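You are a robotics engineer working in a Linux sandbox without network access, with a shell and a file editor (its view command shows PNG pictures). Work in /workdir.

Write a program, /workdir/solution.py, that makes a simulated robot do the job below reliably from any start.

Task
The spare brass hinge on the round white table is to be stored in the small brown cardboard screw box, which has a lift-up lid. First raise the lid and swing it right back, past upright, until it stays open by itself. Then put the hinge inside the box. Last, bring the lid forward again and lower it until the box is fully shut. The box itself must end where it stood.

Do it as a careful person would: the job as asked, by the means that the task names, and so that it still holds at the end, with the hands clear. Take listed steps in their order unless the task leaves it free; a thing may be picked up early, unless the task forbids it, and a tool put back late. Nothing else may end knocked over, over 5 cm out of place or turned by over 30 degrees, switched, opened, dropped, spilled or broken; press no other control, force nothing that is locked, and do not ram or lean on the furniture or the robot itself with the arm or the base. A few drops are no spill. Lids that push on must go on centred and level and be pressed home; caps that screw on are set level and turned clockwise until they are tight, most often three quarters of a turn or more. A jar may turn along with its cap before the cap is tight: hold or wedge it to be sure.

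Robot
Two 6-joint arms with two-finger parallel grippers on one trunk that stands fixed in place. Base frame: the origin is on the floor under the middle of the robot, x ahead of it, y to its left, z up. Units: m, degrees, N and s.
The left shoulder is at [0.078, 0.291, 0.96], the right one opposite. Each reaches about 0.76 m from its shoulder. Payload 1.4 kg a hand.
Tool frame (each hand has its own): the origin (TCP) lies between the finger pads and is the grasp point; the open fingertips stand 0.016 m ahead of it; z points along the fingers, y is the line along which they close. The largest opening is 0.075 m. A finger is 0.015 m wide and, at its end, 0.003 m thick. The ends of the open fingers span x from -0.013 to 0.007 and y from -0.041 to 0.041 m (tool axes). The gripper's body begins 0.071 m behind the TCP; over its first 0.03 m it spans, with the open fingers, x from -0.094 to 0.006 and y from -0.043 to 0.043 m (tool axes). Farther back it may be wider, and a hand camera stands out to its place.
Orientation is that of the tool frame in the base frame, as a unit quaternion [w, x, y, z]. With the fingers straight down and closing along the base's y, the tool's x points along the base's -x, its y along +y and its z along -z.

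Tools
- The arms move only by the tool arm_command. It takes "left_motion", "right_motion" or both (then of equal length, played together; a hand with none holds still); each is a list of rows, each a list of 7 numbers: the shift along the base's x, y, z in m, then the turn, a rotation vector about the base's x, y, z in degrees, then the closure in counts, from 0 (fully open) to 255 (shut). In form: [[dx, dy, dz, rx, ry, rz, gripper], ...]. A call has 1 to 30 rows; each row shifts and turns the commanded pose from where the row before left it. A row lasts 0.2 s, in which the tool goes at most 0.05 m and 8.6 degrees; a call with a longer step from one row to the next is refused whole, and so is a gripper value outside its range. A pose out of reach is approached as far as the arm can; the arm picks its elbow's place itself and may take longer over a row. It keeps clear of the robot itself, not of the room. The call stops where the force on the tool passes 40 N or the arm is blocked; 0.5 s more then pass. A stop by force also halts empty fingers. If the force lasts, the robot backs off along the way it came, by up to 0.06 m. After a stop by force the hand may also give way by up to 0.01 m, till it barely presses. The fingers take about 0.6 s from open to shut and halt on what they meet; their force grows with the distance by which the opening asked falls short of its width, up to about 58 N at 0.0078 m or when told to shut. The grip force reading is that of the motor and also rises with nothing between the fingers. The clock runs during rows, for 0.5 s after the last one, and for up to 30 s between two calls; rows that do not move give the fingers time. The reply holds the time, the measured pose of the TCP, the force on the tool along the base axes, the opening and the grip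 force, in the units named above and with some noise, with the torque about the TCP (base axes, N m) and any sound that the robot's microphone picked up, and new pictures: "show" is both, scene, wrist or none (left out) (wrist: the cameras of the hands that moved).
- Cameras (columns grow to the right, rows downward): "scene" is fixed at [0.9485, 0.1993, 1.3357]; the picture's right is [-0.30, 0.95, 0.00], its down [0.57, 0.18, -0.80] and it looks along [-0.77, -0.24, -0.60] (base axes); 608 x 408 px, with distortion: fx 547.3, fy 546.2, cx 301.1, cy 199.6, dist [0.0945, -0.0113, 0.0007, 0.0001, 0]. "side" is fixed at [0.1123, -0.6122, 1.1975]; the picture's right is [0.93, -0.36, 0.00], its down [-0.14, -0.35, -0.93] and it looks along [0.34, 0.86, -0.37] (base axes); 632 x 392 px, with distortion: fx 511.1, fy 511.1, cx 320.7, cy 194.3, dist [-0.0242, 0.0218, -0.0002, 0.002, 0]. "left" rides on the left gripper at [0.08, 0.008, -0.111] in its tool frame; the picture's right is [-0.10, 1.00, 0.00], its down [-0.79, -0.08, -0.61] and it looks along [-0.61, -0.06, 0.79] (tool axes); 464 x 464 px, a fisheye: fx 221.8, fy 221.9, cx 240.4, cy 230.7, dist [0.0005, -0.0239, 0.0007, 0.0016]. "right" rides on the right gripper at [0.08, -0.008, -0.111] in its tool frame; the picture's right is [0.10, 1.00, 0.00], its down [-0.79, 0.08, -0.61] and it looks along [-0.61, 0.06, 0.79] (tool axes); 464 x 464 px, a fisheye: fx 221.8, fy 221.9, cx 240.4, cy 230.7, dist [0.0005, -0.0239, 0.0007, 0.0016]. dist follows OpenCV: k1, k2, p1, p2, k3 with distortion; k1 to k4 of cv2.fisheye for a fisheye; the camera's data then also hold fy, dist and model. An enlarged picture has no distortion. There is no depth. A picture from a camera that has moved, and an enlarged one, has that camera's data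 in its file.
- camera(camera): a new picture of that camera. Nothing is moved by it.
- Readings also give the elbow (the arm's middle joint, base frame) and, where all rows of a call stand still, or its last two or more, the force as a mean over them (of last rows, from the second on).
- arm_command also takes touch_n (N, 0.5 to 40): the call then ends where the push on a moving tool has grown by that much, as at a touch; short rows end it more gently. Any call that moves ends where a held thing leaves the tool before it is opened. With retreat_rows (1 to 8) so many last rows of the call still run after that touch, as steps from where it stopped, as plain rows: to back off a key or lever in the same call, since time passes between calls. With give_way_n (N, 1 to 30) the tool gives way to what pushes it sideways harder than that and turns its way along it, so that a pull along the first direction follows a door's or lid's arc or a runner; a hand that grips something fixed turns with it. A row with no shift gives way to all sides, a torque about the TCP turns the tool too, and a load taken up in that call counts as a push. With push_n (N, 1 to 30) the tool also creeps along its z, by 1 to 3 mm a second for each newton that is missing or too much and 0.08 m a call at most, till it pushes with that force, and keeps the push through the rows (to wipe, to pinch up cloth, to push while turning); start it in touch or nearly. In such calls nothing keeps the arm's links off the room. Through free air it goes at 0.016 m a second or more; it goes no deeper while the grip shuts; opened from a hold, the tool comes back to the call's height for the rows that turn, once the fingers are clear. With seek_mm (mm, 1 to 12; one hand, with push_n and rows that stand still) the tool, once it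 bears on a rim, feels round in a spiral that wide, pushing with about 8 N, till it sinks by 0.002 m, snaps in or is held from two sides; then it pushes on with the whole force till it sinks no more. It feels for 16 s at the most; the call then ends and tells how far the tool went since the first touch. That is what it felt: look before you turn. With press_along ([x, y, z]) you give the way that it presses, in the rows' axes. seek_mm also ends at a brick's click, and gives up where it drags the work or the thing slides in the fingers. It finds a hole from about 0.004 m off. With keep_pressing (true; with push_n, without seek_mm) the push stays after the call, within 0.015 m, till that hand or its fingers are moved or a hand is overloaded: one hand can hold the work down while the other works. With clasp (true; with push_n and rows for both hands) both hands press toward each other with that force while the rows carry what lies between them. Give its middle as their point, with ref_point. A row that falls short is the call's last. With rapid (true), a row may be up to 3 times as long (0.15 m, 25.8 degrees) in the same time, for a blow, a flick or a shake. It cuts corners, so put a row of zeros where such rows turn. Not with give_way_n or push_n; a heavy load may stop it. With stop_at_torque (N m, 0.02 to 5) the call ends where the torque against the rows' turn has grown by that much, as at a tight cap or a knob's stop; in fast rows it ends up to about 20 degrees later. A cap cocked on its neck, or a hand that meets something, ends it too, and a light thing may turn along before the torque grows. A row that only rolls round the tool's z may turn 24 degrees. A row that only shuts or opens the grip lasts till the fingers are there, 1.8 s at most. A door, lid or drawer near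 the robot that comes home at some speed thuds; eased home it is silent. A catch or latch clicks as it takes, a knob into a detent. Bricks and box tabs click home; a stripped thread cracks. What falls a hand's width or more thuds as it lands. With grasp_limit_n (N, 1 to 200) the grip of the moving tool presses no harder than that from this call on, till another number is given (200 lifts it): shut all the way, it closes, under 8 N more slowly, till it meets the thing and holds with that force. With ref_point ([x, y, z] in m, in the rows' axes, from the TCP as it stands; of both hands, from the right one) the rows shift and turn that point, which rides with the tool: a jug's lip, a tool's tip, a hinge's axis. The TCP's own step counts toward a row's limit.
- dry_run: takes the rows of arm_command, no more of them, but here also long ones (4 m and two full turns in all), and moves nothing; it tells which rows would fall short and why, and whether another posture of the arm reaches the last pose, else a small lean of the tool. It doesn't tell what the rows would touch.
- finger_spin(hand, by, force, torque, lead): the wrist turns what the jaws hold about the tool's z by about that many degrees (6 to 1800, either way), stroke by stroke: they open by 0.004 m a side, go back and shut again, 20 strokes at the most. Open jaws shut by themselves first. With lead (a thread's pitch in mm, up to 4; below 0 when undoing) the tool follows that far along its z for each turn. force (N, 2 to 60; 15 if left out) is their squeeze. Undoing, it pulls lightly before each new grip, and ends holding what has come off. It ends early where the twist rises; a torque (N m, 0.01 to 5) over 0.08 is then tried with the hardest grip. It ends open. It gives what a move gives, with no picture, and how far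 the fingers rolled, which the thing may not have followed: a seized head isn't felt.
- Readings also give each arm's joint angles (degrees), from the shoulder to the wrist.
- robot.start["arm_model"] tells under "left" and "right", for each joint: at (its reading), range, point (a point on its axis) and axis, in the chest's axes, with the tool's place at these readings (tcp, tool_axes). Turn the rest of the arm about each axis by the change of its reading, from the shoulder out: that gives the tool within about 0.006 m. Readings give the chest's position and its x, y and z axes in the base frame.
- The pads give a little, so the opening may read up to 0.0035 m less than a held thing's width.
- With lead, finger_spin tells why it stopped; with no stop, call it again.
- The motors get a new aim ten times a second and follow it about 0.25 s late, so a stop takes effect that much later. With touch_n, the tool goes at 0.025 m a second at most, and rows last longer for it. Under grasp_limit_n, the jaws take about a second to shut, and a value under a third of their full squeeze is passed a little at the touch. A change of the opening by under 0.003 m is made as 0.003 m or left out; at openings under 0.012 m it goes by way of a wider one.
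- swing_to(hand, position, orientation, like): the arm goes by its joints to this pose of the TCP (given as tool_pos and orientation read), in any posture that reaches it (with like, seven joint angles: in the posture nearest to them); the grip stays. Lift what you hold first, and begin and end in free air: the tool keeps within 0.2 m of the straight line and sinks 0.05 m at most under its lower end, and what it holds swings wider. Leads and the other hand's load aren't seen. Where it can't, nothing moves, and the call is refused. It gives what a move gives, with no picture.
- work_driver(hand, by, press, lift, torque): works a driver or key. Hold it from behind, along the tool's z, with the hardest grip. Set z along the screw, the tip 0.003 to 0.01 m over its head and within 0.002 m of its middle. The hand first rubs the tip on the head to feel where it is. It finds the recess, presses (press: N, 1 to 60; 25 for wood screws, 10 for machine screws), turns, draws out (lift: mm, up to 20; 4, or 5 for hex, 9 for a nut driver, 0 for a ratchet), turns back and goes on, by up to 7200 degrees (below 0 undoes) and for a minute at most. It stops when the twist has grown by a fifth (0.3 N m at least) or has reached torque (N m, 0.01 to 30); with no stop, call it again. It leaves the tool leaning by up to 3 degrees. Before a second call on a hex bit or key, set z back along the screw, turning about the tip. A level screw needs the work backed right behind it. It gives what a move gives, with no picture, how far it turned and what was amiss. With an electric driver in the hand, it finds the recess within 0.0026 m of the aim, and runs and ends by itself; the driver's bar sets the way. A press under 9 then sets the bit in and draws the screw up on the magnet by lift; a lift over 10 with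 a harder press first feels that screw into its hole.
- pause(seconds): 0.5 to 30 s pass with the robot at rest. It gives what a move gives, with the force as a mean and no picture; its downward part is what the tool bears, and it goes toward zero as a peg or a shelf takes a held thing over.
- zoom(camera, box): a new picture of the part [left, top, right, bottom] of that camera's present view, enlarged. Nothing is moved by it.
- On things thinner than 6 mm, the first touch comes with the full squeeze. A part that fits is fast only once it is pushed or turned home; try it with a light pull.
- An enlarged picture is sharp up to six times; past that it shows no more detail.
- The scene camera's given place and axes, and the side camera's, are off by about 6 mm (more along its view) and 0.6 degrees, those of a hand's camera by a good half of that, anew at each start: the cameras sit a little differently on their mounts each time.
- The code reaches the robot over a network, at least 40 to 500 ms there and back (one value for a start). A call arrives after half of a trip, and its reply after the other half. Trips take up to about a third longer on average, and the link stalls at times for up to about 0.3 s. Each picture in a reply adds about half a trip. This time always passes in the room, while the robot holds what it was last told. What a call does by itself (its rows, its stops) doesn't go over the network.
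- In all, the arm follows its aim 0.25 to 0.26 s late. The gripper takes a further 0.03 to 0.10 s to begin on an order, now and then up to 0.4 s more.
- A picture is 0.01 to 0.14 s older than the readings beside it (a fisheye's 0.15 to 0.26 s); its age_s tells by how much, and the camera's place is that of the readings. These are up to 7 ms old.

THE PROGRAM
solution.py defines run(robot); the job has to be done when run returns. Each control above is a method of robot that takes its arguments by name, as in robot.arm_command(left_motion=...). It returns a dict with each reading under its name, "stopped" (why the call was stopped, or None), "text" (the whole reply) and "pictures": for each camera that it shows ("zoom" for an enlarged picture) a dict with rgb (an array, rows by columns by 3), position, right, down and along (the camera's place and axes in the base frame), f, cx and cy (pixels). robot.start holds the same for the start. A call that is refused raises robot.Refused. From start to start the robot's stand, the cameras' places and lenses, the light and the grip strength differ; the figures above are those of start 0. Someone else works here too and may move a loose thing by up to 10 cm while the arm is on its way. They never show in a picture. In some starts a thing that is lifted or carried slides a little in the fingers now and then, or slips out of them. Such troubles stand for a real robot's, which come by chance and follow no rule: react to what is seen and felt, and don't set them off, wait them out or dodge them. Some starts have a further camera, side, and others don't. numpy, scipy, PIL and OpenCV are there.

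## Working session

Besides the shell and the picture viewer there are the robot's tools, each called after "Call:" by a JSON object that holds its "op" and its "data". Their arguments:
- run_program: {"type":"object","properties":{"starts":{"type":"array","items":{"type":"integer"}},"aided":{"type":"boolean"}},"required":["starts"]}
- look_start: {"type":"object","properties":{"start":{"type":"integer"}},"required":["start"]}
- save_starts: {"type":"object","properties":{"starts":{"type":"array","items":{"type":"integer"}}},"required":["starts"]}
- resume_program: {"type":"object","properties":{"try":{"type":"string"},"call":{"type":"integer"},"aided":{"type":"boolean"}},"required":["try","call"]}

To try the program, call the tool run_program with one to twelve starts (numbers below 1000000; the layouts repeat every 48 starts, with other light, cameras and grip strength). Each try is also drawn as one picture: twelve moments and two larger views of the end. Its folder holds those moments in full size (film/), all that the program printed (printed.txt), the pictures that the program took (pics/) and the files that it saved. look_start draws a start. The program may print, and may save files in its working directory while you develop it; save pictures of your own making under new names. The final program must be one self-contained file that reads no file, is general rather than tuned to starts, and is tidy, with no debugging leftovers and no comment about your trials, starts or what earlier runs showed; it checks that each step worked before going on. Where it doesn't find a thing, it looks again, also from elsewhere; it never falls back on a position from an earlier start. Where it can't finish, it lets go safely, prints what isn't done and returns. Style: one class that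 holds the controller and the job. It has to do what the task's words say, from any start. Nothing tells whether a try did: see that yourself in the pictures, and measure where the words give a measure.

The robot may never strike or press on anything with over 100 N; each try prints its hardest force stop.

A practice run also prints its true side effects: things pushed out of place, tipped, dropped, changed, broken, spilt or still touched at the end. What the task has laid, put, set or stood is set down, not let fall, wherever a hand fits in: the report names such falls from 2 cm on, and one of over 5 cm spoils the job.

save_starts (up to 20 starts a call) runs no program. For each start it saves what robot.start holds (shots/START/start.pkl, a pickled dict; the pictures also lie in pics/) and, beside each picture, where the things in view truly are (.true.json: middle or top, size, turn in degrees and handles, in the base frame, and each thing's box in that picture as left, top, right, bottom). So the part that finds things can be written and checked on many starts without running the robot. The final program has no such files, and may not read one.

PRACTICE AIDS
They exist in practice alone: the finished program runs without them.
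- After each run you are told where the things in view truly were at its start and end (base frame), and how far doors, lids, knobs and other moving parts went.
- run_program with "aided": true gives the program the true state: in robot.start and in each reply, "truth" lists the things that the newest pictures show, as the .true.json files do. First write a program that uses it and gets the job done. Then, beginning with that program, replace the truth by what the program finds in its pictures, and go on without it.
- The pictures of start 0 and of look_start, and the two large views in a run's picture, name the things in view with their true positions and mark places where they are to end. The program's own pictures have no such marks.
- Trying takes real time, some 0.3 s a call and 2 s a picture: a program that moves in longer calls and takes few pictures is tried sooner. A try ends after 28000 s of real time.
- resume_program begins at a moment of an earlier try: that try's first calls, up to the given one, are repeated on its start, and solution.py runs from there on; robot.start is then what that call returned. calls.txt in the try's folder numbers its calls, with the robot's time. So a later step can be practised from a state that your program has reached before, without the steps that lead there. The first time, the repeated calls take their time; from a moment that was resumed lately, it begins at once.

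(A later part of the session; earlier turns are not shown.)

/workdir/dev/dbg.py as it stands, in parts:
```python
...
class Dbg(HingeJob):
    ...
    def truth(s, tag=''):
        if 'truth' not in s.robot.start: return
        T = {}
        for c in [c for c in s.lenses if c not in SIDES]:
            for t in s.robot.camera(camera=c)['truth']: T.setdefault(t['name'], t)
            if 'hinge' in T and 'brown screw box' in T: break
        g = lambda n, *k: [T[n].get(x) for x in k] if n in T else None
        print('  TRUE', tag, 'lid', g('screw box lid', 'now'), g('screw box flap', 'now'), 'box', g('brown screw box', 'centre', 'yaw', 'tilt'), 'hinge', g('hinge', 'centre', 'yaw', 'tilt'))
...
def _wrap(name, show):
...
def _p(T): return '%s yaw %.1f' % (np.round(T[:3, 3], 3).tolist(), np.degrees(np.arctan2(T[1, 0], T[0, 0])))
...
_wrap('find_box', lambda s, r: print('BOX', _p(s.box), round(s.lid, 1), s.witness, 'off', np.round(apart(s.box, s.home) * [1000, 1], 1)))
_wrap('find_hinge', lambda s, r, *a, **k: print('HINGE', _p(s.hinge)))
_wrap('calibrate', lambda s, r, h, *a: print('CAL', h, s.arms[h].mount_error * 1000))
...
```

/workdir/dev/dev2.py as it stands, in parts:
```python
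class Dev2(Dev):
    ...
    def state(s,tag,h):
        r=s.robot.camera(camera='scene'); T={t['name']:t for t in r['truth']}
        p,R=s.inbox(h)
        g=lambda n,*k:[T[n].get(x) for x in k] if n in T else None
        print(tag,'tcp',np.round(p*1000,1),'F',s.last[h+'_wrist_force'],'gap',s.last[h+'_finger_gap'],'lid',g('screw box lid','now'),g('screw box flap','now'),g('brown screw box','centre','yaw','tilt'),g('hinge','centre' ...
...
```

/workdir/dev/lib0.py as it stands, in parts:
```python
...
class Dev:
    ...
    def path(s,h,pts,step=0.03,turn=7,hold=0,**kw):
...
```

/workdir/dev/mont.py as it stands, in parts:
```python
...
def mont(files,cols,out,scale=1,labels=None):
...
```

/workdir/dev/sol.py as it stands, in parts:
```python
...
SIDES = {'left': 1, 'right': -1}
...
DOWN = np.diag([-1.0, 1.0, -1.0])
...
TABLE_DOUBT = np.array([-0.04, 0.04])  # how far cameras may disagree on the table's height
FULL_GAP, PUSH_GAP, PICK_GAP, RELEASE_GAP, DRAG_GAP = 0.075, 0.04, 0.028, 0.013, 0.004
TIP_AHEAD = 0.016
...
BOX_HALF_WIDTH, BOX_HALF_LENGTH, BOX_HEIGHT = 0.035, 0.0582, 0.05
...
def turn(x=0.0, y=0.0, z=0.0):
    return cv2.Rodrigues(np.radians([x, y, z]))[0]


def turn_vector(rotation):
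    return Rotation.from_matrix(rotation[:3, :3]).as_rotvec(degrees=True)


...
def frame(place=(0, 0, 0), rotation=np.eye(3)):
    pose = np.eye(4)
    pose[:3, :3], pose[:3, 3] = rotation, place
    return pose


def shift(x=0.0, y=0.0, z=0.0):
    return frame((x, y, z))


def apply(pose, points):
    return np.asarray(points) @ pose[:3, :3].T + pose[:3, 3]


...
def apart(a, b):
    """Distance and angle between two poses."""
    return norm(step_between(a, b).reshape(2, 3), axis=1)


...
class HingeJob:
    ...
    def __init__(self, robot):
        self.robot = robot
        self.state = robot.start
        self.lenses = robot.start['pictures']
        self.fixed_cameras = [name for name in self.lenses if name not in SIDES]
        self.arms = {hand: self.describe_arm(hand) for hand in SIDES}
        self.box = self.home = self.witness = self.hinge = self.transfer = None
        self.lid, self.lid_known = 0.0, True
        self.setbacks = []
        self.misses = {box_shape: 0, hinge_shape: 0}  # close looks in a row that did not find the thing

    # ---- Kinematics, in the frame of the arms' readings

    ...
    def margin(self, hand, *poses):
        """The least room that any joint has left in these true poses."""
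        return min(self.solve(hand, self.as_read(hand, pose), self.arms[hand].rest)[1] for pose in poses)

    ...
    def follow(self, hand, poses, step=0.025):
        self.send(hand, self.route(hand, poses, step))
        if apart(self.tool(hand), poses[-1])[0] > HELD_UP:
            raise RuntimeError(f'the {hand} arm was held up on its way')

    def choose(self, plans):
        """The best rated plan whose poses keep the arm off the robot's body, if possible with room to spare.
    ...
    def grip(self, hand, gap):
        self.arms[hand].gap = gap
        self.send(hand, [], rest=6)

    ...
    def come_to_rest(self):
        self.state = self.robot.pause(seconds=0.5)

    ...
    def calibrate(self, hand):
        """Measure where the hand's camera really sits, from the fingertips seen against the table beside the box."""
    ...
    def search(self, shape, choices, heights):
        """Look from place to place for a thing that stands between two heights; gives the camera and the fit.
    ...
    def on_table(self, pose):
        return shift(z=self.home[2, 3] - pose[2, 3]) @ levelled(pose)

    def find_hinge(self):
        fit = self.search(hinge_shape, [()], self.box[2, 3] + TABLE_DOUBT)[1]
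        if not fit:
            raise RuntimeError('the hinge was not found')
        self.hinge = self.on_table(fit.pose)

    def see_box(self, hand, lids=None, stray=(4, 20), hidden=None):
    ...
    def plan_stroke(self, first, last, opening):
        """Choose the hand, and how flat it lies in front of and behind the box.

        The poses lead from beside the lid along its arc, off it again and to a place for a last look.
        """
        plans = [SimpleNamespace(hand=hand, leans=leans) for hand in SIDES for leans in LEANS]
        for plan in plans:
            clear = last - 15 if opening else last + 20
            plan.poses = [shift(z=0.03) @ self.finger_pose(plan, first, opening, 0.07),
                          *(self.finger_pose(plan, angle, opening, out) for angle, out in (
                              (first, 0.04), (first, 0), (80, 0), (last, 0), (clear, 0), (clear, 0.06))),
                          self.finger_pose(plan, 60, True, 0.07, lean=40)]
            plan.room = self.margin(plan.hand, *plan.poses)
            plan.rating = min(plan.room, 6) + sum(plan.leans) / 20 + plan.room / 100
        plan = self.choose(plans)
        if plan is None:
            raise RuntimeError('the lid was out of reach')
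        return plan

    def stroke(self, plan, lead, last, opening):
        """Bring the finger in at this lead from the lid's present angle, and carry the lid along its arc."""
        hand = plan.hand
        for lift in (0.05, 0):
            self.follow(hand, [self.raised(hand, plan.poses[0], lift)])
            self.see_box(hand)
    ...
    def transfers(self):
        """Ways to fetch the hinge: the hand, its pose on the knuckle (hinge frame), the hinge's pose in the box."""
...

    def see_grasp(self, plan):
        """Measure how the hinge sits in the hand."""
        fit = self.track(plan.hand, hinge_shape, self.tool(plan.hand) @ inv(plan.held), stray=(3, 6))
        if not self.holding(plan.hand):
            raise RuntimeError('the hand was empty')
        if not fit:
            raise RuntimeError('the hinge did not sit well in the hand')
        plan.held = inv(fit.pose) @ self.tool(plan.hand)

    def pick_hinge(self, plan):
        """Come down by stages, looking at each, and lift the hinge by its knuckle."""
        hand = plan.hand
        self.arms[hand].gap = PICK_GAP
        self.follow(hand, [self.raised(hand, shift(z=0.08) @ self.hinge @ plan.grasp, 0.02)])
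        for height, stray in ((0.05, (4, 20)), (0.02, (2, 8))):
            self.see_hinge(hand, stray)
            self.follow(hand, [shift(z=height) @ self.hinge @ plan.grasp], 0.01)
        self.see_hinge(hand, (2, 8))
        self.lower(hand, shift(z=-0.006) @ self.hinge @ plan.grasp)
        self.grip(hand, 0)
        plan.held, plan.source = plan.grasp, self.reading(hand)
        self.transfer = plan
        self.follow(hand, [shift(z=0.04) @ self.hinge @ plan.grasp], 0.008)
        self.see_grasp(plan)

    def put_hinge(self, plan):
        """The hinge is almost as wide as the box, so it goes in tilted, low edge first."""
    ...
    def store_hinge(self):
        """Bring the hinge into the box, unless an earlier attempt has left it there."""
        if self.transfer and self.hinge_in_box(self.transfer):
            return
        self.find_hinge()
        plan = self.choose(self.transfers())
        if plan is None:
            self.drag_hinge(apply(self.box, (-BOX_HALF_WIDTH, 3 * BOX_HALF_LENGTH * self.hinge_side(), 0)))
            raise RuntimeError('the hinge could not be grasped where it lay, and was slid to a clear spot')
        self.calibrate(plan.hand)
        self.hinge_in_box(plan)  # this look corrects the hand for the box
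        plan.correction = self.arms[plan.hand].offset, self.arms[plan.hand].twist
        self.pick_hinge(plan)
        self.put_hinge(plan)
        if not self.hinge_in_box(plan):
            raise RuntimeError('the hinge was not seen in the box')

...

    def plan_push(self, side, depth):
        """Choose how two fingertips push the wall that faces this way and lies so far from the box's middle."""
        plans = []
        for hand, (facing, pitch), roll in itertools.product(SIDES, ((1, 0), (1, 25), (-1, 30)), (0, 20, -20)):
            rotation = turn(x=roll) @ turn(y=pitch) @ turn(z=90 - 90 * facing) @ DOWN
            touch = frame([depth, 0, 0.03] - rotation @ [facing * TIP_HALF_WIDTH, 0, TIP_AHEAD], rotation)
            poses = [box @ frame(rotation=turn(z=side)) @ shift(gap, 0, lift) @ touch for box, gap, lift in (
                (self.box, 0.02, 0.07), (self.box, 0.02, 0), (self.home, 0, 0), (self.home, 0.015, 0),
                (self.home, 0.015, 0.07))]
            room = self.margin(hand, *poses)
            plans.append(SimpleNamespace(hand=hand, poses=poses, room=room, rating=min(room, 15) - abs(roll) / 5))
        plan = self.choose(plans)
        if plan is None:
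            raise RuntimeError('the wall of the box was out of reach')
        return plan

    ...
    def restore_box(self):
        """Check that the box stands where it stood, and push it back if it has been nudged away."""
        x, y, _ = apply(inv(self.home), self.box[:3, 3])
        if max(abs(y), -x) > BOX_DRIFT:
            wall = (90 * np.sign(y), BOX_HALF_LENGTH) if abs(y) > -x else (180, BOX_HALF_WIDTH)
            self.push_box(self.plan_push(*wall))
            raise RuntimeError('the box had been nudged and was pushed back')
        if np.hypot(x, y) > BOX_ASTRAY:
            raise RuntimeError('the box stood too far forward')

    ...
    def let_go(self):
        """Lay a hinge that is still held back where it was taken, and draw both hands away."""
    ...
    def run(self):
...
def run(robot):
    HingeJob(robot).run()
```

View /workdir/runs/051_start2019/film.png

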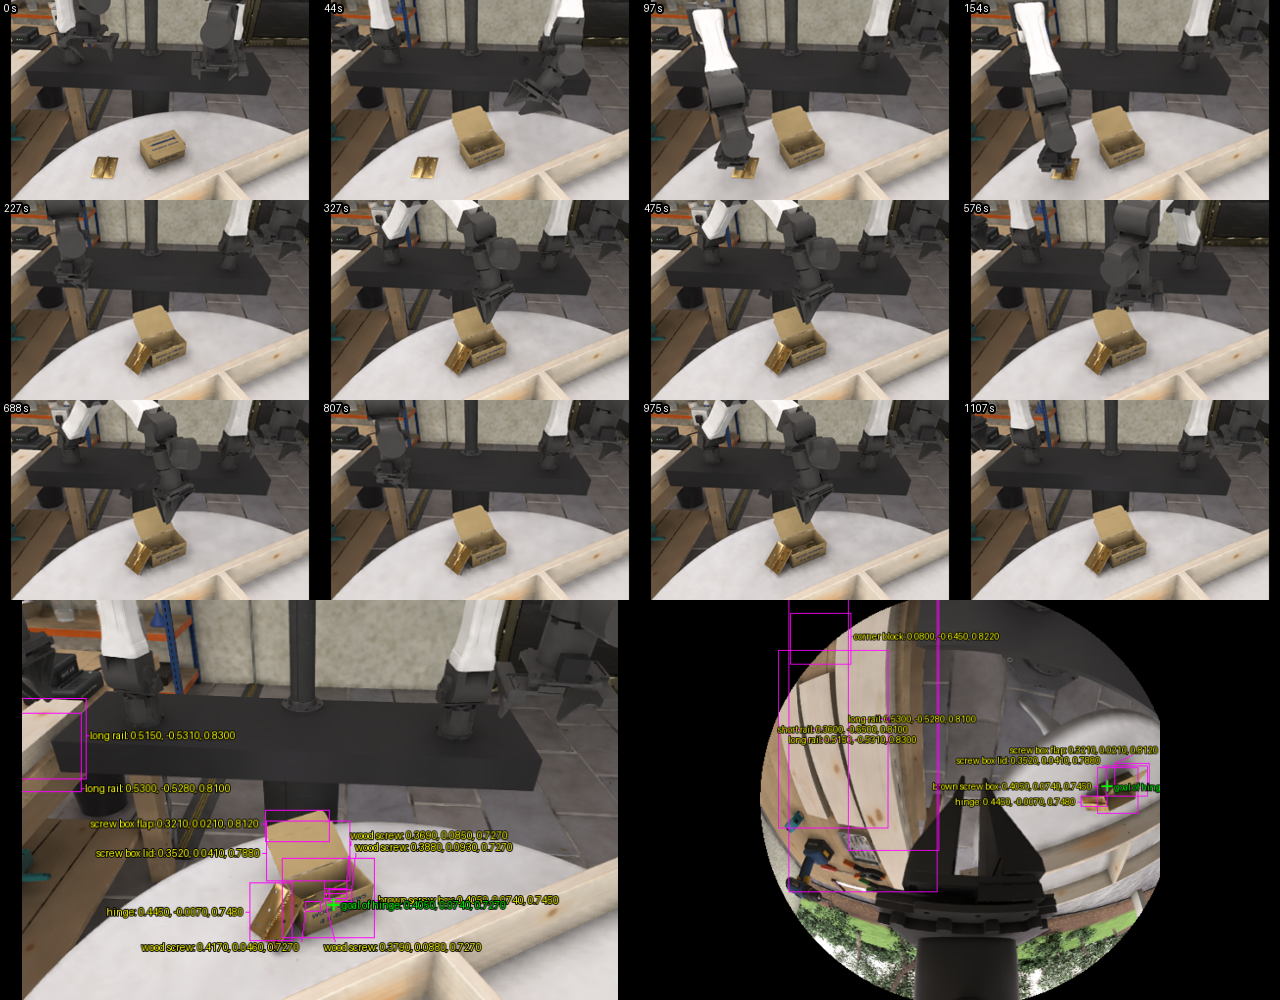

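View /workdir/runs/051_start2040/film.png

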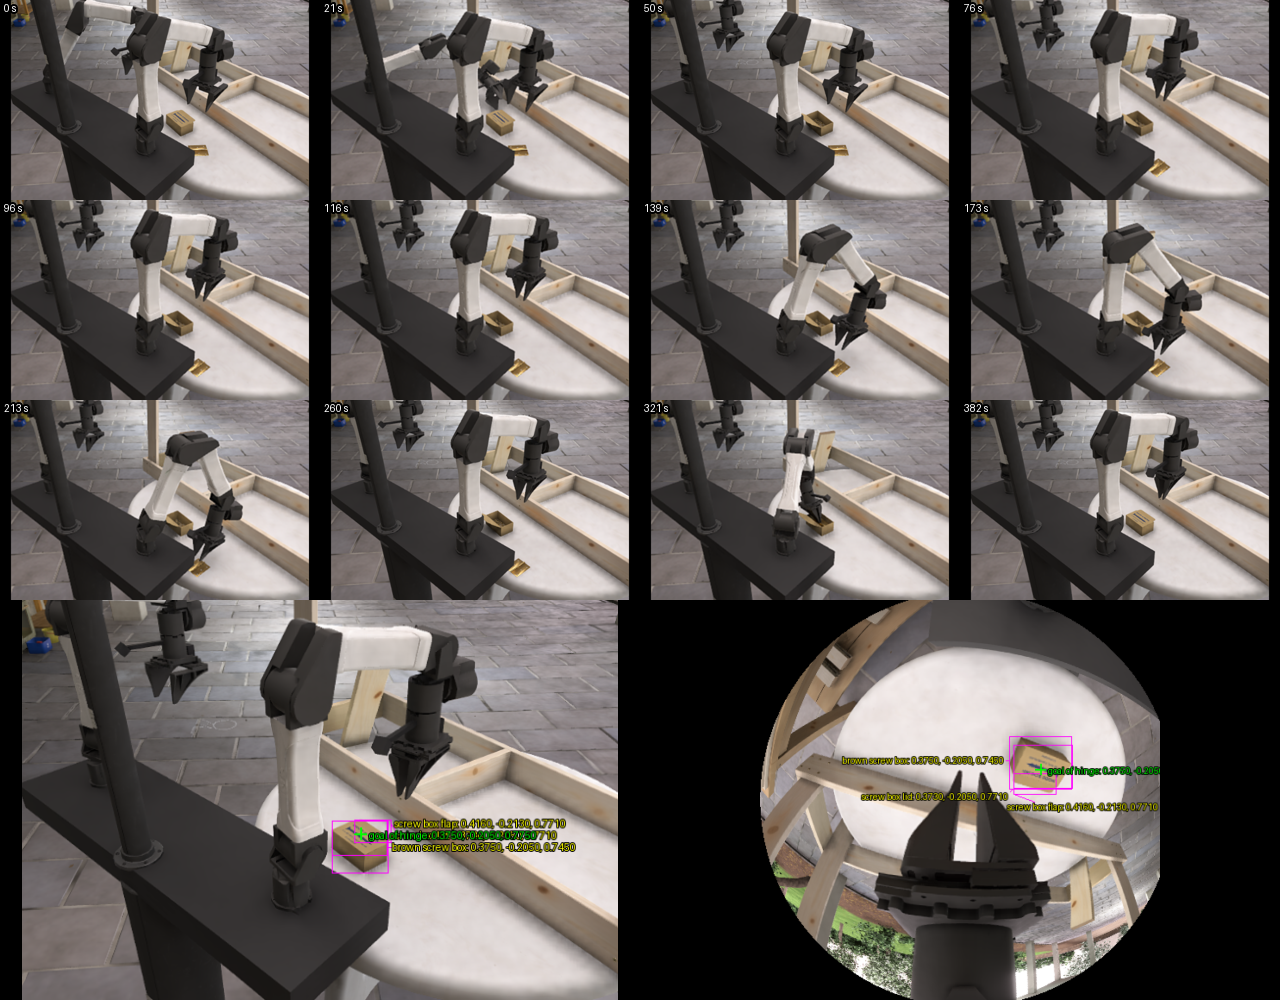

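```bash
cd /workdir; ls runs/051_start2019 runs/051_start2019/film; ls runs/051_start2019/pics | wc -l; sed -n 60,175p runs/051_start2019/calls.txt | cut -c1-150
```

```text
runs/051_start2019:
calls.txt
film
film.png
pics
printed.txt
solution.py

runs/051_start2019/film:
00_0s.png
01_44s.png
02_97s.png
03_154s.png
04_227s.png
05_327s.png
06_475s.png
07_576s.png
08_688s.png
09_807s.png
10_975s.png
11_1107s.png
1552
60 77.6 s arm_command
61 78.5 s arm_command
62 79.5 s arm_command
63 80.5 s arm_command
64 81.5 s arm_command
65 82.4 s arm_command
66 83.4 s arm_command
67 84.4 s arm_command
68 85.3 s arm_command
69 86.3 s arm_command
70 87.3 s arm_command
71 88.3 s arm_command
72 89.2 s arm_command
73 90.2 s arm_command
74 92.2 s arm_command
75 94.2 s arm_command
76 95.3 s pause
77 97.3 s arm_command
78 99.5 s arm_command
79 100.7 s arm_command
80 101.6 s arm_command
81 105.4 s arm_command
82 106.5 s pause
83 106.6 s zoom
84 111.3 s arm_command
85 112.4 s pause
86 112.5 s zoom
87 112.7 s zoom
88 113.8 s pause
89 114.9 s pause
90 114.9 s zoom
91 115.2 s camera
92 115.3 s zoom
93 115.8 s zoom
94 116.3 s zoom
95 117.9 s arm_command
96 122.5 s arm_command
97 123.2 s dry_run
98 127.8 s arm_command
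99 128.9 s pause
100 129.0 s zoom
101 129.2 s zoom
102 133.7 s arm_command
103 134.7 s pause
104 134.8 s zoom
105 136.9 s arm_command
106 138.0 s pause
107 138.1 s zoom
108 139.7 s arm_command
109 140.7 s pause
110 140.8 s zoom
111 141.9 s arm_command
112 142.9 s arm_command
113 143.9 s arm_command
114 145.0 s arm_command
115 146.0 s arm_command
116 147.0 s arm_command
117 148.0 s arm_command
118 148.9 s arm_command
119 149.9 s arm_command
120 150.9 s arm_command
121 151.8 s arm_command
122 153.8 s arm_command
123 155.6 s arm_command
124 156.7 s pause
125 156.7 s zoom
126 162.1 s arm_command
127 163.2 s pause
128 163.2 s zoom
129 165.1 s arm_command
130 166.1 s pause
131 168.1 s arm_command
132 170.3 s arm_command
133 174.7 s arm_command
134 175.7 s pause
135 175.8 s zoom
136 180.6 s arm_command
137 181.7 s pause
138 181.7 s zoom
139 182.0 s zoom
140 183.1 s pause
141 184.2 s pause
142 184.2 s zoom
143 184.5 s camera
144 184.7 s zoom
145 185.2 s zoom
146 185.5 s zoom
147 187.0 s pause
148 188.1 s pause
149 188.2 s zoom
150 188.4 s camera
151 188.5 s zoom
152 189.0 s zoom
153 189.6 s zoom
154 190.1 s zoom
155 191.8 s pause
156 192.9 s pause
157 193.0 s zoom
158 193.2 s camera
159 193.3 s zoom
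160 193.8 s zoom
161 194.2 s zoom
162 194.7 s zoom
163 195.1 s zoom
164 195.4 s zoom
165 196.9 s arm_command
166 201.5 s arm_command
167 202.6 s pause
168 203.6 s pause
169 203.7 s zoom
170 203.9 s camera
171 204.1 s zoom
172 204.2 s zoom
173 204.6 s zoom
174 204.7 s zoom
175 204.8 s zoom
```

```bash
cd /workdir; cat dev/m23.py; echo ----; cat dev/m28.py; echo ----; cat dev/show.py; echo ----; cat dev/replay.py; echo ---; cat dev/b2.py; cat dev/sol.py dev/dbg.py > solution.py
```

```text
import os
def MAIN(j):
    n = int(os.getcwd().split('start')[-1]) if 'start' in os.getcwd() else int(abs(j.state['left_tool_pos'][0]) * 1e4)
    along = ALONG[n % len(ALONG)]
    sg, done = j.see_grasp, []
    def see_grasp(plan):
        sg(plan)
        if 'put_hinge' in j.stack and not done:
            done.append(1); h = plan.hand
            side = np.sign(apply(inv(j.box), j.tool(h)[:3, 3])[1])
            j.follow(h, [j.box @ shift(0, side * along, 0.089) @ plan.bed @ plan.held], 0.01)
            j.grip(h, 0.013); j.grip(h, 0)
            j.come_to_rest()
            T = {t['name']: t for c in j.fixed_cameras + [h] for t in j.robot.camera(camera=c)['truth']}
            print('DROP', along, T.get('hinge', {}).get('centre'), T.get('hinge', {}).get('yaw'), T.get('hinge', {}).get('tilt'))
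            raise RuntimeError('dropped')
    j.see_grasp = see_grasp
    j.run()
ALONG = [0.09, 0.075, 0.062, 0.08, 0.07]

----

def MAIN(j):
    if not j.persist(lambda: j.swing_lid(True)): return
    globals()["ATTEMPTS"] = 5
    n = int(np.argmin([norm(j.box[:2, 3] - b) for b in ((.46, .07), (.375, -.205), (.36, .02), (.41, .07))]))
    target = ((.065, -.17), (-.115, -.18), (-.075, -.10), (.06, -.115))[n]
    def away():
        j.find_hinge(); j.drag_hinge(apply(j.box, (*target, 0)))
    for k in range(2):
        j.persist(away); j.let_go(); j.find_hinge()
        here = apply(inv(j.box), j.hinge[:3, 3])[:2]
        print('AT', np.round(here * 1000), 'target', target)
        if norm(here - target) < 0.015: break
    transfers = j.transfers; calls = []
    def once():
        calls.append(1)
        print('AT', np.round(apply(inv(j.box), j.hinge[:3, 3])[:2] * 1000), 'yaw', np.round(turn_vector(inv(j.box) @ j.hinge)[2]))
        return transfers() if len(calls) > 1 else []
    j.transfers = once
    print(j.persist(j.store_hinge)); j.let_go()
----
import sys,pickle,glob;sys.path.insert(0,'dev')
exec(open('dev/sol.py').read())
from mont import mont
np.set_printoptions(suppress=True,linewidth=200,precision=1)
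def load(run):
    L=pickle.load(open(glob.glob(f'runs/{run}*/log.pkl')[0] if '_' not in run else f'runs/{run}/log.pkl','rb'))
    for l in L: l['picture']['rgb']=cv2.imdecode(l['picture']['rgb'],1)
    return L
def drawfit(l,fit=None):
    v=analyse(l['picture'],l['pose']); im=np.clip(v.image[...,::-1]*190,0,255).astype(np.uint8).copy(); fit=fit or l['fit']
    if fit:
        S=[pixels(v,fit['pose'],s) for s in globals()[l['shape']](*fit['angles'])]
        w,n=outline(S); P=w@np.concatenate(S); d,ok=find_edges(v,P,n,4)
        for p,dd,o in zip(P,d,ok): cv2.circle(im,tuple(np.round(p).astype(int)),1,(255,0,0) if not o else (0,255,0) if abs(dd)<1.2 else (0,0,255),-1)
    return im
if __name__=='__main__':
    ims=[];lab=[]
    for a in sys.argv[3:]:
        run,idx=a.split(':'); L=load(run)
        for i in idx.split(','): ims.append(drawfit(L[int(i)])); lab.append(run.split('start')[-1]+'#'+i)
    mont(ims,int(sys.argv[1]),'pics/m0.png',float(sys.argv[2]),lab)
----
import sys;sys.path.insert(0,'dev')
from show import *
# replay RUN:i,j -> refit with the current code
ims=[];lab=[]
for a in sys.argv[3:]:
    run,idx=a.split(':'); L=load(run)
    for i in idx.split(','):
        l=L[int(i)]; v=analyse(l['picture'],l['pose']); f=best_fit(v,globals()[l['shape']],l['guesses'],l['spread'],l['reach'])
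        print(run,i,f and (f.count,round(f.share,2),round(f.purity,2),f.pose[:3,3]*1000,turn_vector(f.pose),f.angles))
        ims.append(drawfit(l,f and vars(f))); lab.append(run.split('start')[-1]+'#'+i)
mont(ims,int(sys.argv[1]),'pics/m0.png',float(sys.argv[2]),lab)
---
exec(open('dev/sol.py').read())
import pickle,time
np.set_printoptions(suppress=True,linewidth=200,precision=1)
def job(n): return HingeJob(SimpleNamespace(start=pickle.load(open(f'shots/{n}/start.pkl','rb'))))
if __name__=='__main__':
    j=job(3); B=frame((.41,.07,.72),turn(z=30))
    print(j.arms['right'].rest,j.arms['right'].axes[5],j.arms['right'].tool[:3,2])
    for y in(90,-90): print(y,j.solve('right',B@shift(z=.12)@frame(rotation=turn(z=y)@DOWN)))
    rng=np.random.default_rng(0);bad=0;t=time.time();N=0
    for n in range(10):
        j=job(n)
        for h in SIDES:
            for k in range(40):
                q=rng.uniform([-40,10,25,-80,35,-115],[70,70,170,85,145,115]); P=j.forward(h,q)[0]
                if P[2,2]>-.3: continue
                a,m=j.solve(h,P); N+=1
                if abs(a-q).max()>1: bad+=1; bad<6 and print(h,q,a,m)
    print(bad,N,(time.time()-t)/N)
```

Call:
{"op": "run_program", "data": {"starts": [2040], "aided": true}}

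```text
start 2040: the program ran to its end; ended at 177 s after 137 calls; force stops 0; side effects: none; picture: runs/052_start2040/film.png
truly, at the start (base frame, m): screw box lid middle [0.372, -0.204, 0.771], turned to -0.0 degrees (shut 0.0, open 150.0); hinge middle [0.314, -0.351, 0.723], turned 45.0 degrees; brown screw box middle [0.375, -0.205, 0.745], turned 75.0 degrees; screw box flap middle [0.415, -0.216, 0.77], turned to 4.0 degrees (shut 90.0, open 0.0); long rail middle [0.024, -0.704, 0.83], turned 135.0 degrees; long rail middle [0.037, -0.713, 0.81], turned 135.0 degrees
truly, at the end (base frame, m): screw box lid middle [0.371, -0.206, 0.771], turned to -0.0 degrees (shut 0.0, open 150.0); hinge middle [0.362, -0.203, 0.735], turned 167.0 degrees; brown screw box middle [0.374, -0.206, 0.745], turned 77.0 degrees; screw box flap middle [0.414, -0.216, 0.771], turned to 1.4 degrees (shut 90.0, open 0.0)
truly, parts that move: screw box lid turns from 0 (shut) to 150 (open) degrees: -0 at the start, -0 to 145 on the way, -0 at the end; screw box flap turns from 90 (shut) to 0 (open) degrees: 4 at the start, 0.8 to 4 on the way, 1.4 at the end
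STROKE left (70, 68) 24
LID 145.6
STROKE left (70, 68) 29
LID -0.3
The hinge is in the shut box.
```

```bash
cd /workdir; ls runs/051_start2040/pics | grep png | tr '\n' ' ' | head -c 3000; echo; awk '{printf "%s:%s:%s ", $1,$2,substr($4,1,3)}' runs/051_start2040/calls.txt | head -c 5000; cat dev/mont.py
```

```text
000_left.png 000_right.png 000_scene.png 000_side.png 002_scene.png 003_zoom.png 004_zoom.png 010_zoom.png 014_zoom.png 017_zoom.png 021_zoom.png 031_zoom.png 036_zoom.png 039_zoom.png 040_scene.png 041_zoom.png 045_zoom.png 049_zoom.png 050_zoom.png 054_zoom.png 057_zoom.png 065_zoom.png 068_zoom.png 069_scene.png 070_zoom.png 074_zoom.png 075_zoom.png 079_zoom.png 086_zoom.png 089_zoom.png 090_scene.png 091_zoom.png 096_zoom.png 098_zoom.png 101_zoom.png 107_zoom.png 111_zoom.png 112_side.png 113_zoom.png 114_zoom.png 115_zoom.png 116_zoom.png 117_zoom.png 120_zoom.png 121_left.png 122_zoom.png 123_zoom.png 125_zoom.png 128_zoom.png 129_right.png 130_zoom.png 131_zoom.png 140_zoom.png 141_zoom.png 145_zoom.png 148_zoom.png 151_zoom.png 167_zoom.png 170_zoom.png 171_scene.png 172_zoom.png 176_zoom.png 177_zoom.png 181_zoom.png 186_zoom.png 189_zoom.png 190_scene.png 191_zoom.png 195_zoom.png 196_zoom.png 199_zoom.png 205_zoom.png 208_zoom.png 209_scene.png 210_zoom.png 215_zoom.png 216_zoom.png 219_zoom.png 223_zoom.png 226_zoom.png 242_zoom.png 245_zoom.png 246_scene.png 247_zoom.png 259_zoom.png 260_zoom.png 264_zoom.png 269_zoom.png 272_zoom.png 273_scene.png 274_zoom.png 278_zoom.png 279_zoom.png 282_zoom.png 285_zoom.png 289_zoom.png 304_zoom.png 307_zoom.png 310_zoom.png 313_zoom.png 346_zoom.png 347_zoom.png 353_zoom.png 357_zoom.png 360_zoom.png 363_zoom.png 372_zoom.png 377_zoom.png 
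1:1.1:pau 2:1.1:cam 3:1.2:zoo 4:1.7:zoo 5:5.8:arm 6:6.1:dry 7:9.9:arm 8:10.9:pau 9:11.0:zoo 10:14.4:arm 11:15.4:pau 12:15.5:zoo 13:17.0:arm 14:18.1:pau 15:18.1:zoo 16:20.1:arm 17:21.1:pau 18:21.2:zoo 19:22.5:arm 20:24.5:arm 21:31.1:arm 22:33.7:arm 23:36.1:arm 24:38.9:arm 25:39.9:pau 26:40.0:zoo 27:41.2:pau 28:46.2:arm 29:47.3:pau 30:47.4:zoo 31:48.6:pau 32:49.6:pau 33:49.7:zoo 34:49.9:cam 35:50.0:zoo 36:50.9:dry 37:52.7:arm 38:53.7:pau 39:53.8:zoo 40:57.9:arm 41:58.9:pau 42:59.0:zoo 43:59.2:zoo 44:65.2:arm 45:66.3:pau 46:66.3:zoo 47:68.3:arm 48:69.3:pau 49:69.4:zoo 50:70.7:pau 51:72.8:arm 52:74.2:arm 53:76.4:arm 54:77.4:pau 55:77.5:zoo 56:78.7:pau 57:79.8:pau 58:79.8:zoo 59:80.0:cam 60:80.2:zoo 61:81.1:dry 62:83.9:arm 63:84.9:pau 64:85.0:zoo 65:85.2:zoo 66:88.5:arm 67:89.5:pau 68:89.5:zoo 69:90.8:pau 70:92.9:arm 71:94.9:arm 72:96.0:pau 73:96.0:zoo 74:97.3:pau 75:98.3:pau 76:98.4:zoo 77:98.6:cam 78:98.7:zoo 79:99.6:dry 80:99.7:dry 81:102.7:arm 82:103.8:pau 83:103.8:zoo 84:104.0:zoo 85:107.5:arm 86:108.5:pau 87:108.6:zoo 88:109.8:pau 89:112.0:arm 90:114.0:arm 91:115.0:pau 92:115.0:zoo 93:116.2:pau 94:117.3:pau 95:117.3:zoo 96:117.6:cam 97:117.8:zoo 98:118.2:zoo 99:118.6:zoo 100:119.0:zoo 101:119.4:zoo 102:120.5:pau 103:121.6:pau 104:121.7:zoo 105:121.9:cam 106:122.0:zoo 107:122.4:zoo 108:122.5:zoo 109:123.9:pau 110:125.0:pau 111:125.0:zoo 112:125.2:cam 113:125.4:zoo 114:125.8:zoo 115:126.6:dry 116:126.7:dry 117:126.8:dry 118:126.9:dry 119:127.0:dry 120:131.8:arm 121:132.8:pau 122:132.9:zoo 123:133.1:zoo 124:138.1:arm 125:139.2:pau 126:139.2:zoo 127:141.2:arm 128:142.2:pau 129:142.2:zoo 130:144.0:arm 131:145.1:pau 132:145.1:zoo 133:146.3:arm 134:147.2:arm 135:148.2:arm 136:149.1:arm 137:150.1:arm 138:151.1:arm 139:152.0:arm 140:152.8:arm 141:154.1:pau 142:156.2:arm 143:158.2:arm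 144:160.2:arm 145:161.2:pau 146:161.3:zoo 147:162.5:pau 148:163.5:pau 149:163.6:zoo 150:163.8:cam 151:163.9:zoo 152:164.8:dry 153:167.8:arm 154:168.8:pau 155:168.9:zoo 156:169.1:zoo 157:172.4:arm 158:173.4:pau 159:173.5:zoo 160:174.7:pau 161:176.8:arm 162:178.8:arm 163:179.9:pau 164:179.9:zoo 165:181.1:pau 166:182.2:pau 167:182.2:zoo 168:182.5:cam 169:182.6:zoo 170:183.4:dry 171:186.4:arm 172:187.4:pau 173:187.5:zoo 174:187.7:zoo 175:190.9:arm 176:192.0:pau 177:192.0:zoo 178:193.2:pau 179:195.4:arm 180:197.4:arm 181:198.4:pau 182:198.5:zoo 183:199.7:pau 184:200.8:pau 185:200.8:zoo 186:201.1:cam 187:201.2:zoo 188:202.1:dry 189:202.2:dry 190:205.2:arm 191:206.2:pau 192:206.3:zoo 193:206.5:zoo 194:209.9:arm 195:211.0:pau 196:211.1:zoo 197:213.0:arm 198:214.0:pau 199:214.1:zoo 200:215.7:arm 201:216.7:pau 202:216.8:zoo 203:217.9:arm 204:218.9:arm 205:219.8:arm 206:220.8:arm 207:221.8:arm 208:222.7:arm 209:223.7:arm 210:224.6:arm 211:225.4:arm 212:226.4:pau 213:228.6:arm 214:230.6:arm 215:232.6:arm 216:233.6:pau 217:233.7:zoo 218:234.9:pau 219:235.9:pau 220:235.9:zoo 221:236.2:cam 222:236.4:zoo 223:237.2:dry 224:237.3:dry 225:237.4:dry 226:237.5:dry 227:237.6:dry 228:237.7:dry 229:237.8:dry 230:237.9:dry 231:238.0:dry 232:243.0:arm 233:244.1:pau 234:244.1:zoo 235:244.3:zoo 236:249.8:arm 237:250.8:pau 238:250.9:zoo 239:252.1:pau 240:254.3:arm 241:256.2:arm 242:257.3:pau 243:257.4:zoo 244:258.6:pau 245:259.6:pau 246:259.6:zoo 247:259.9:cam 248:260.0:zoo 249:260.9:dry 250:263.7:arm 251:264.7:pau 252:264.8:zoo 253:265.0:zoo 254:268.2:arm 255:269.3:pau 256:269.3:zoo 257:271.3:arm 258:272.3:pau 259:272.4:zoo 260:274.0:arm 261:275.0:pau 262:275.1:zoo 263:276.3:arm 264:277.2:arm 265:278.2:arm 266:279.1:arm 267:280.1:arm 268:281.1:arm 269:282.0:arm 270:283.0:arm 271:283.9:arm 272:284.9:arm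 273:286.9:arm 274:288.6:arm 275:289.7:pau 276:289.7:zoo 277:293.3:arm 278:294.3:pau 279:294.4:zoo 280:297.9:arm 281:299.0:pau 282:299.1:zoo 283:300.4:arm 284:301.5:pau 285:301.6:zoo 286:302.7:arm 287:303.7:arm 288:304.6:arm 289:305.6:arm 290:306.6:arm 291:307.5:arm 292:308.5:arm 293:309.4:arm 294:310.4:arm 295:311.4:arm 296:312.3:arm 297:313.3:arm 298:314.3:arm 299:315.2:arm 300:316.2:arm 301:317.1:arm 302:318.1:arm 303:319.1:arm 304:320.1:arm 305:321.0:arm 306:322.0:arm 307:322.9:arm 308:323.9:arm 309:324.9:arm 310:325.8:arm 311:328.2:arm 312:330.4:arm 313:332.1:arm 314:333.5:arm 315:334.6:pau 316:334.6:zoo 317:334.8:zoo 318:335.9:pau 319:338.1:arm 320:342.5:arm 321:343.6:pau 322:343.6:zoo 323:344.1:dry 324:348.5:arm 325:349.5:pau 326:349.6:zoo 327:351.1:arm 328:352.2:pau 329:352.2:zoo 330:354.1:arm 331:355.2:pau 332:355.2:zoo 333:356.6:arm 334:358.5:arm 335:365.2:arm 336:368.5:arm 337:371.1:arm 338:373.9:arm 339:374.9:pau 340:375.0:zoo 341:376.3:pau 342:381.3:arm 343:382.4:pau 344:382.4:zoo import cv2,numpy as np,sys
def mont(files,cols,out,scale=1,labels=None):
    ims=[cv2.imread(f) if isinstance(f,str) else f for f in files]
    h=max(i.shape[0] for i in ims);w=max(i.shape[1] for i in ims)
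    rows=(len(ims)+cols-1)//cols
    M=np.zeros((rows*h,cols*w,3),np.uint8)
    for k,i in enumerate(ims):
        i=i.copy()
        if labels: cv2.putText(i,str(labels[k]),(5,25),0,0.8,(0,0,255),2)
        M[k//cols*h:k//cols*h+i.shape[0],k%cols*w:k%cols*w+i.shape[1]]=i
    if scale!=1: M=cv2.resize(M,None,fx=scale,fy=scale,interpolation=cv2.INTER_AREA)
    cv2.imwrite(out,M)
```

```bash
cd /workdir; python - <<'E'
import sys;sys.path.insert(0,'dev')
from mont import mont
n=[41,54,57,70,79,91,101,131,145,148,151,181,199,219,223,226,264,274,282,285]
mont([f'runs/051_start2040/pics/{i:03d}_zoom.png' for i in n],5,'pics/m0.png',0.42,n)
E
```

```text
(no output)
```

View /workdir/pics/m0.png

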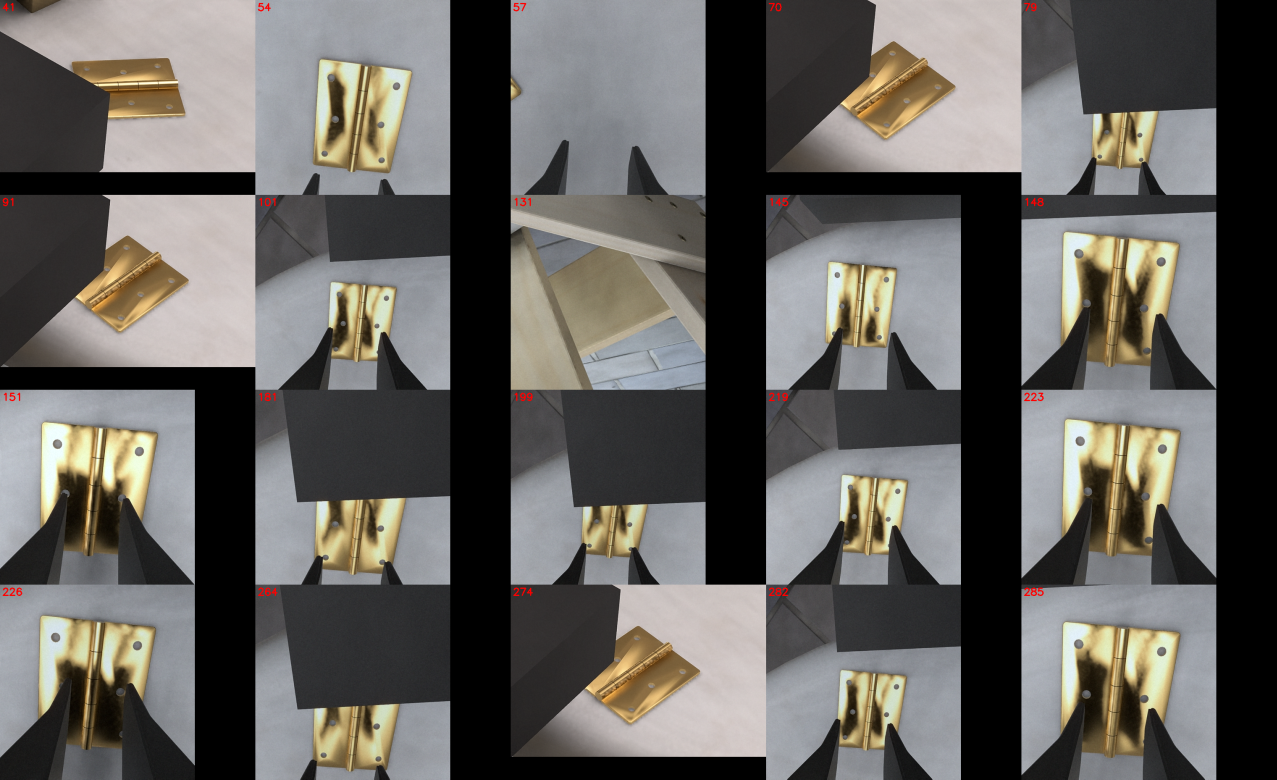

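```bash
cd /workdir; python - <<'E'
s=open('dev/sol.py').read()
def rep(a,b):
    global s
    assert s.count(a)==1,(s.count(a),a)
    s=s.replace(a,b)
rep("""        self.misses = {box_shape: 0, hinge_shape: 0}  # close looks in a row that did not find the thing
""","""        self.misses = {box_shape: 0, hinge_shape: 0}  # close looks in a row that did not find the thing
        self.approaches = 0  # since the hinge was last lifted
""")
rep("""        fit = self.search(hinge_shape, [()], self.box[2, 3] + TABLE_DOUBT)[1]
        if not fit:
            raise RuntimeError('the hinge was not found')
        self.hinge = self.on_table(fit.pose)
""","""        \"\"\"Search for the hinge lying flat on the table.\"\"\"
        fit = self.search(hinge_shape, [()], self.box[2, 3] + TABLE_DOUBT)[1]
        self.hinge = fit and self.on_table(fit.pose)
""")
rep("""    def see_grasp(self, plan):
""","""    def sweep_wall(self, side):
        \"\"\"Run a fingertip forward along one end of the box, so that a hinge which leans there sinks flat.\"\"\"
        plans = []
        for hand, lean, pitch in itertools.product(SIDES, (35, 25), (30, 15, 0)):
            rotation = turn(x=-side * lean) @ turn(y=-pitch) @ DOWN
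            touch = frame([0, side * (BOX_HALF_LENGTH + 0.014), 0.014] - rotation @ [0, 0, TIP_AHEAD], rotation)
            poses = [self.box @ shift(x, 0, lift) @ touch for x, lift in ((-0.07, 0.07), (-0.07, 0), (0.06, 0), (0.06, 0.07))]
            room = self.margin(hand, *poses)
            plans.append(SimpleNamespace(hand=hand, poses=poses, room=room, rating=min(room, 12) + (lean + pitch) / 10))
        self.push(plans, DRAG_GAP)

    def see_grasp(self, plan):
""")
rep("""        self.see_grasp(plan)

    def put_hinge""","""        self.see_grasp(plan)

    def put_hinge""")
rep("""        self.transfer = plan
""","""        self.transfer, self.approaches = plan, 0
""")
rep("""        self.find_hinge()
        plan = self.choose(self.transfers())
        if plan is None:
""","""        self.find_hinge()
        self.approaches += 1
        stuck = self.approaches % 3 == 0
        if self.transfer and (self.hinge is None or stuck and apart(self.hinge, self.box)[0] < 2 * BOX_HALF_LENGTH):
            self.sweep_wall(np.sign(self.transfer.beside))
            raise RuntimeError('the fallen hinge was not seen lying flat, so the end of the box was swept clear')
        if self.hinge is None:
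            raise RuntimeError('the hinge was not found')
        plan = None if stuck else self.choose(self.transfers())
        if plan is None:
""")
rep("""    def plan_push(self, side, depth):
        \"\"\"Choose how two fingertips push the wall that faces this way and lies so far from the box's middle.\"\"\"
""","""    def push_box(self, side, depth):
        \"\"\"Push the box home by the wall that faces this way and lies so far from its middle.\"\"\"
""")
rep("""        plan = self.choose(plans)
        if plan is None:
            raise RuntimeError('the wall of the box was out of reach')
        return plan

    def push_box(self, plan):
        hand = plan.hand
        self.calibrate(hand)
        self.arms[hand].gap = PUSH_GAP
""","""        self.push(plans, PUSH_GAP)

    def push(self, plans, gap):
        \"\"\"Let the fingertips down beside a wall of the box, and take them through the best plan's poses.\"\"\"
        plan = self.choose(plans)
        if plan is None:
            raise RuntimeError('the wall of the box was out of reach')
        hand = plan.hand
        self.calibrate(hand)
        self.arms[hand].gap = gap
""")
rep("self.push_box(self.plan_push(*wall))","self.push_box(*wall)")
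open('dev/sol.py','w').write(s)
d=open('dev/dbg.py').read()
d=d.replace("print('HINGE', _p(s.hinge))","print('HINGE', s.hinge is not None and _p(s.hinge))")
import re
d=re.sub(r"_wrap\('plan_push'.*\n","_wrap('choose', lambda s, r, *a: r and 'push' in s.stack and print('PUSH', r.hand, turn_vector(inv(s.box) @ r.poses[0] @ frame(rotation=DOWN)), round(r.room)))\n_wrap('push', lambda s, r, *a: s.truth('pushed'))\n",d)
open('dev/dbg.py','w').write(d)
E
cat > dev/m29.py <<'E'
def where(j):
    j.come_to_rest()
    T = {t['name']: t for c in j.fixed_cameras + list(SIDES) for t in j.robot.camera(camera=c)['truth']}
    h, b = T.get('hinge'), T.get('brown screw box')
    if not h or not b: return 'unseen'
    B = frame([*b['centre'][:2], 0.72], turn(z=b['yaw'] - 90))
    return '%s yaw %.0f tilt %s box off %s' % (np.round(apply(inv(B), h['centre']) * 1000), (h['yaw'] - b['yaw'] + 180) % 180 - 90, h.get('tilt'), np.round(apply(inv(j.B0), B[:3, 3])[:2] * 1000) if hasattr(j, 'B0') else setattr(j, 'B0', B))
_p0 = print
def print(*a, **k):
    if str(a[0]).startswith(('Setback: dropped', 'STROKE', 'PUSH', 'DRAG')): _p0('   ', *a)
    elif str(a[0]).startswith('Setback'): _p0(a[0][9:60])
    else: _p0(*a)
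def MAIN(j):
    globals()['ATTEMPTS'] = 24
    rng = np.random.default_rng(int(abs(j.state['left_tool_pos'][0]) * 1e4) + SEED)
    drops = [*rng.uniform(*OUT, N_OUT), rng.uniform(*IN)]
    where(j)
    sg, sw = j.see_grasp, j.sweep_wall
    def see_grasp(plan):
        sg(plan)
        if 'put_hinge' in j.stack and drops:
            along = drops.pop(0); h = plan.hand
            j.follow(h, [j.box @ shift(0, np.sign(plan.beside) * along, 0.089) @ plan.bed @ plan.held], 0.01)
            j.grip(h, 0.013); j.grip(h, 0); j.let_go()
            print('DROP %.0f' % (along * 1000), where(j))
            raise RuntimeError('dropped')
    def sweep(side):
        sw(side); j.let_go(); print('SWEPT', where(j))
    j.see_grasp, j.sweep_wall = see_grasp, sweep
    j.run()
SEED, N_OUT, OUT, IN = 0, 4, (0.062, 0.095), (0.03, 0.06)
E
cat dev/sol.py dev/dbg.py dev/m29.py > solution.py; python -c "import ast;ast.parse(open('solution.py').read())"
```

```text
(no output)
```

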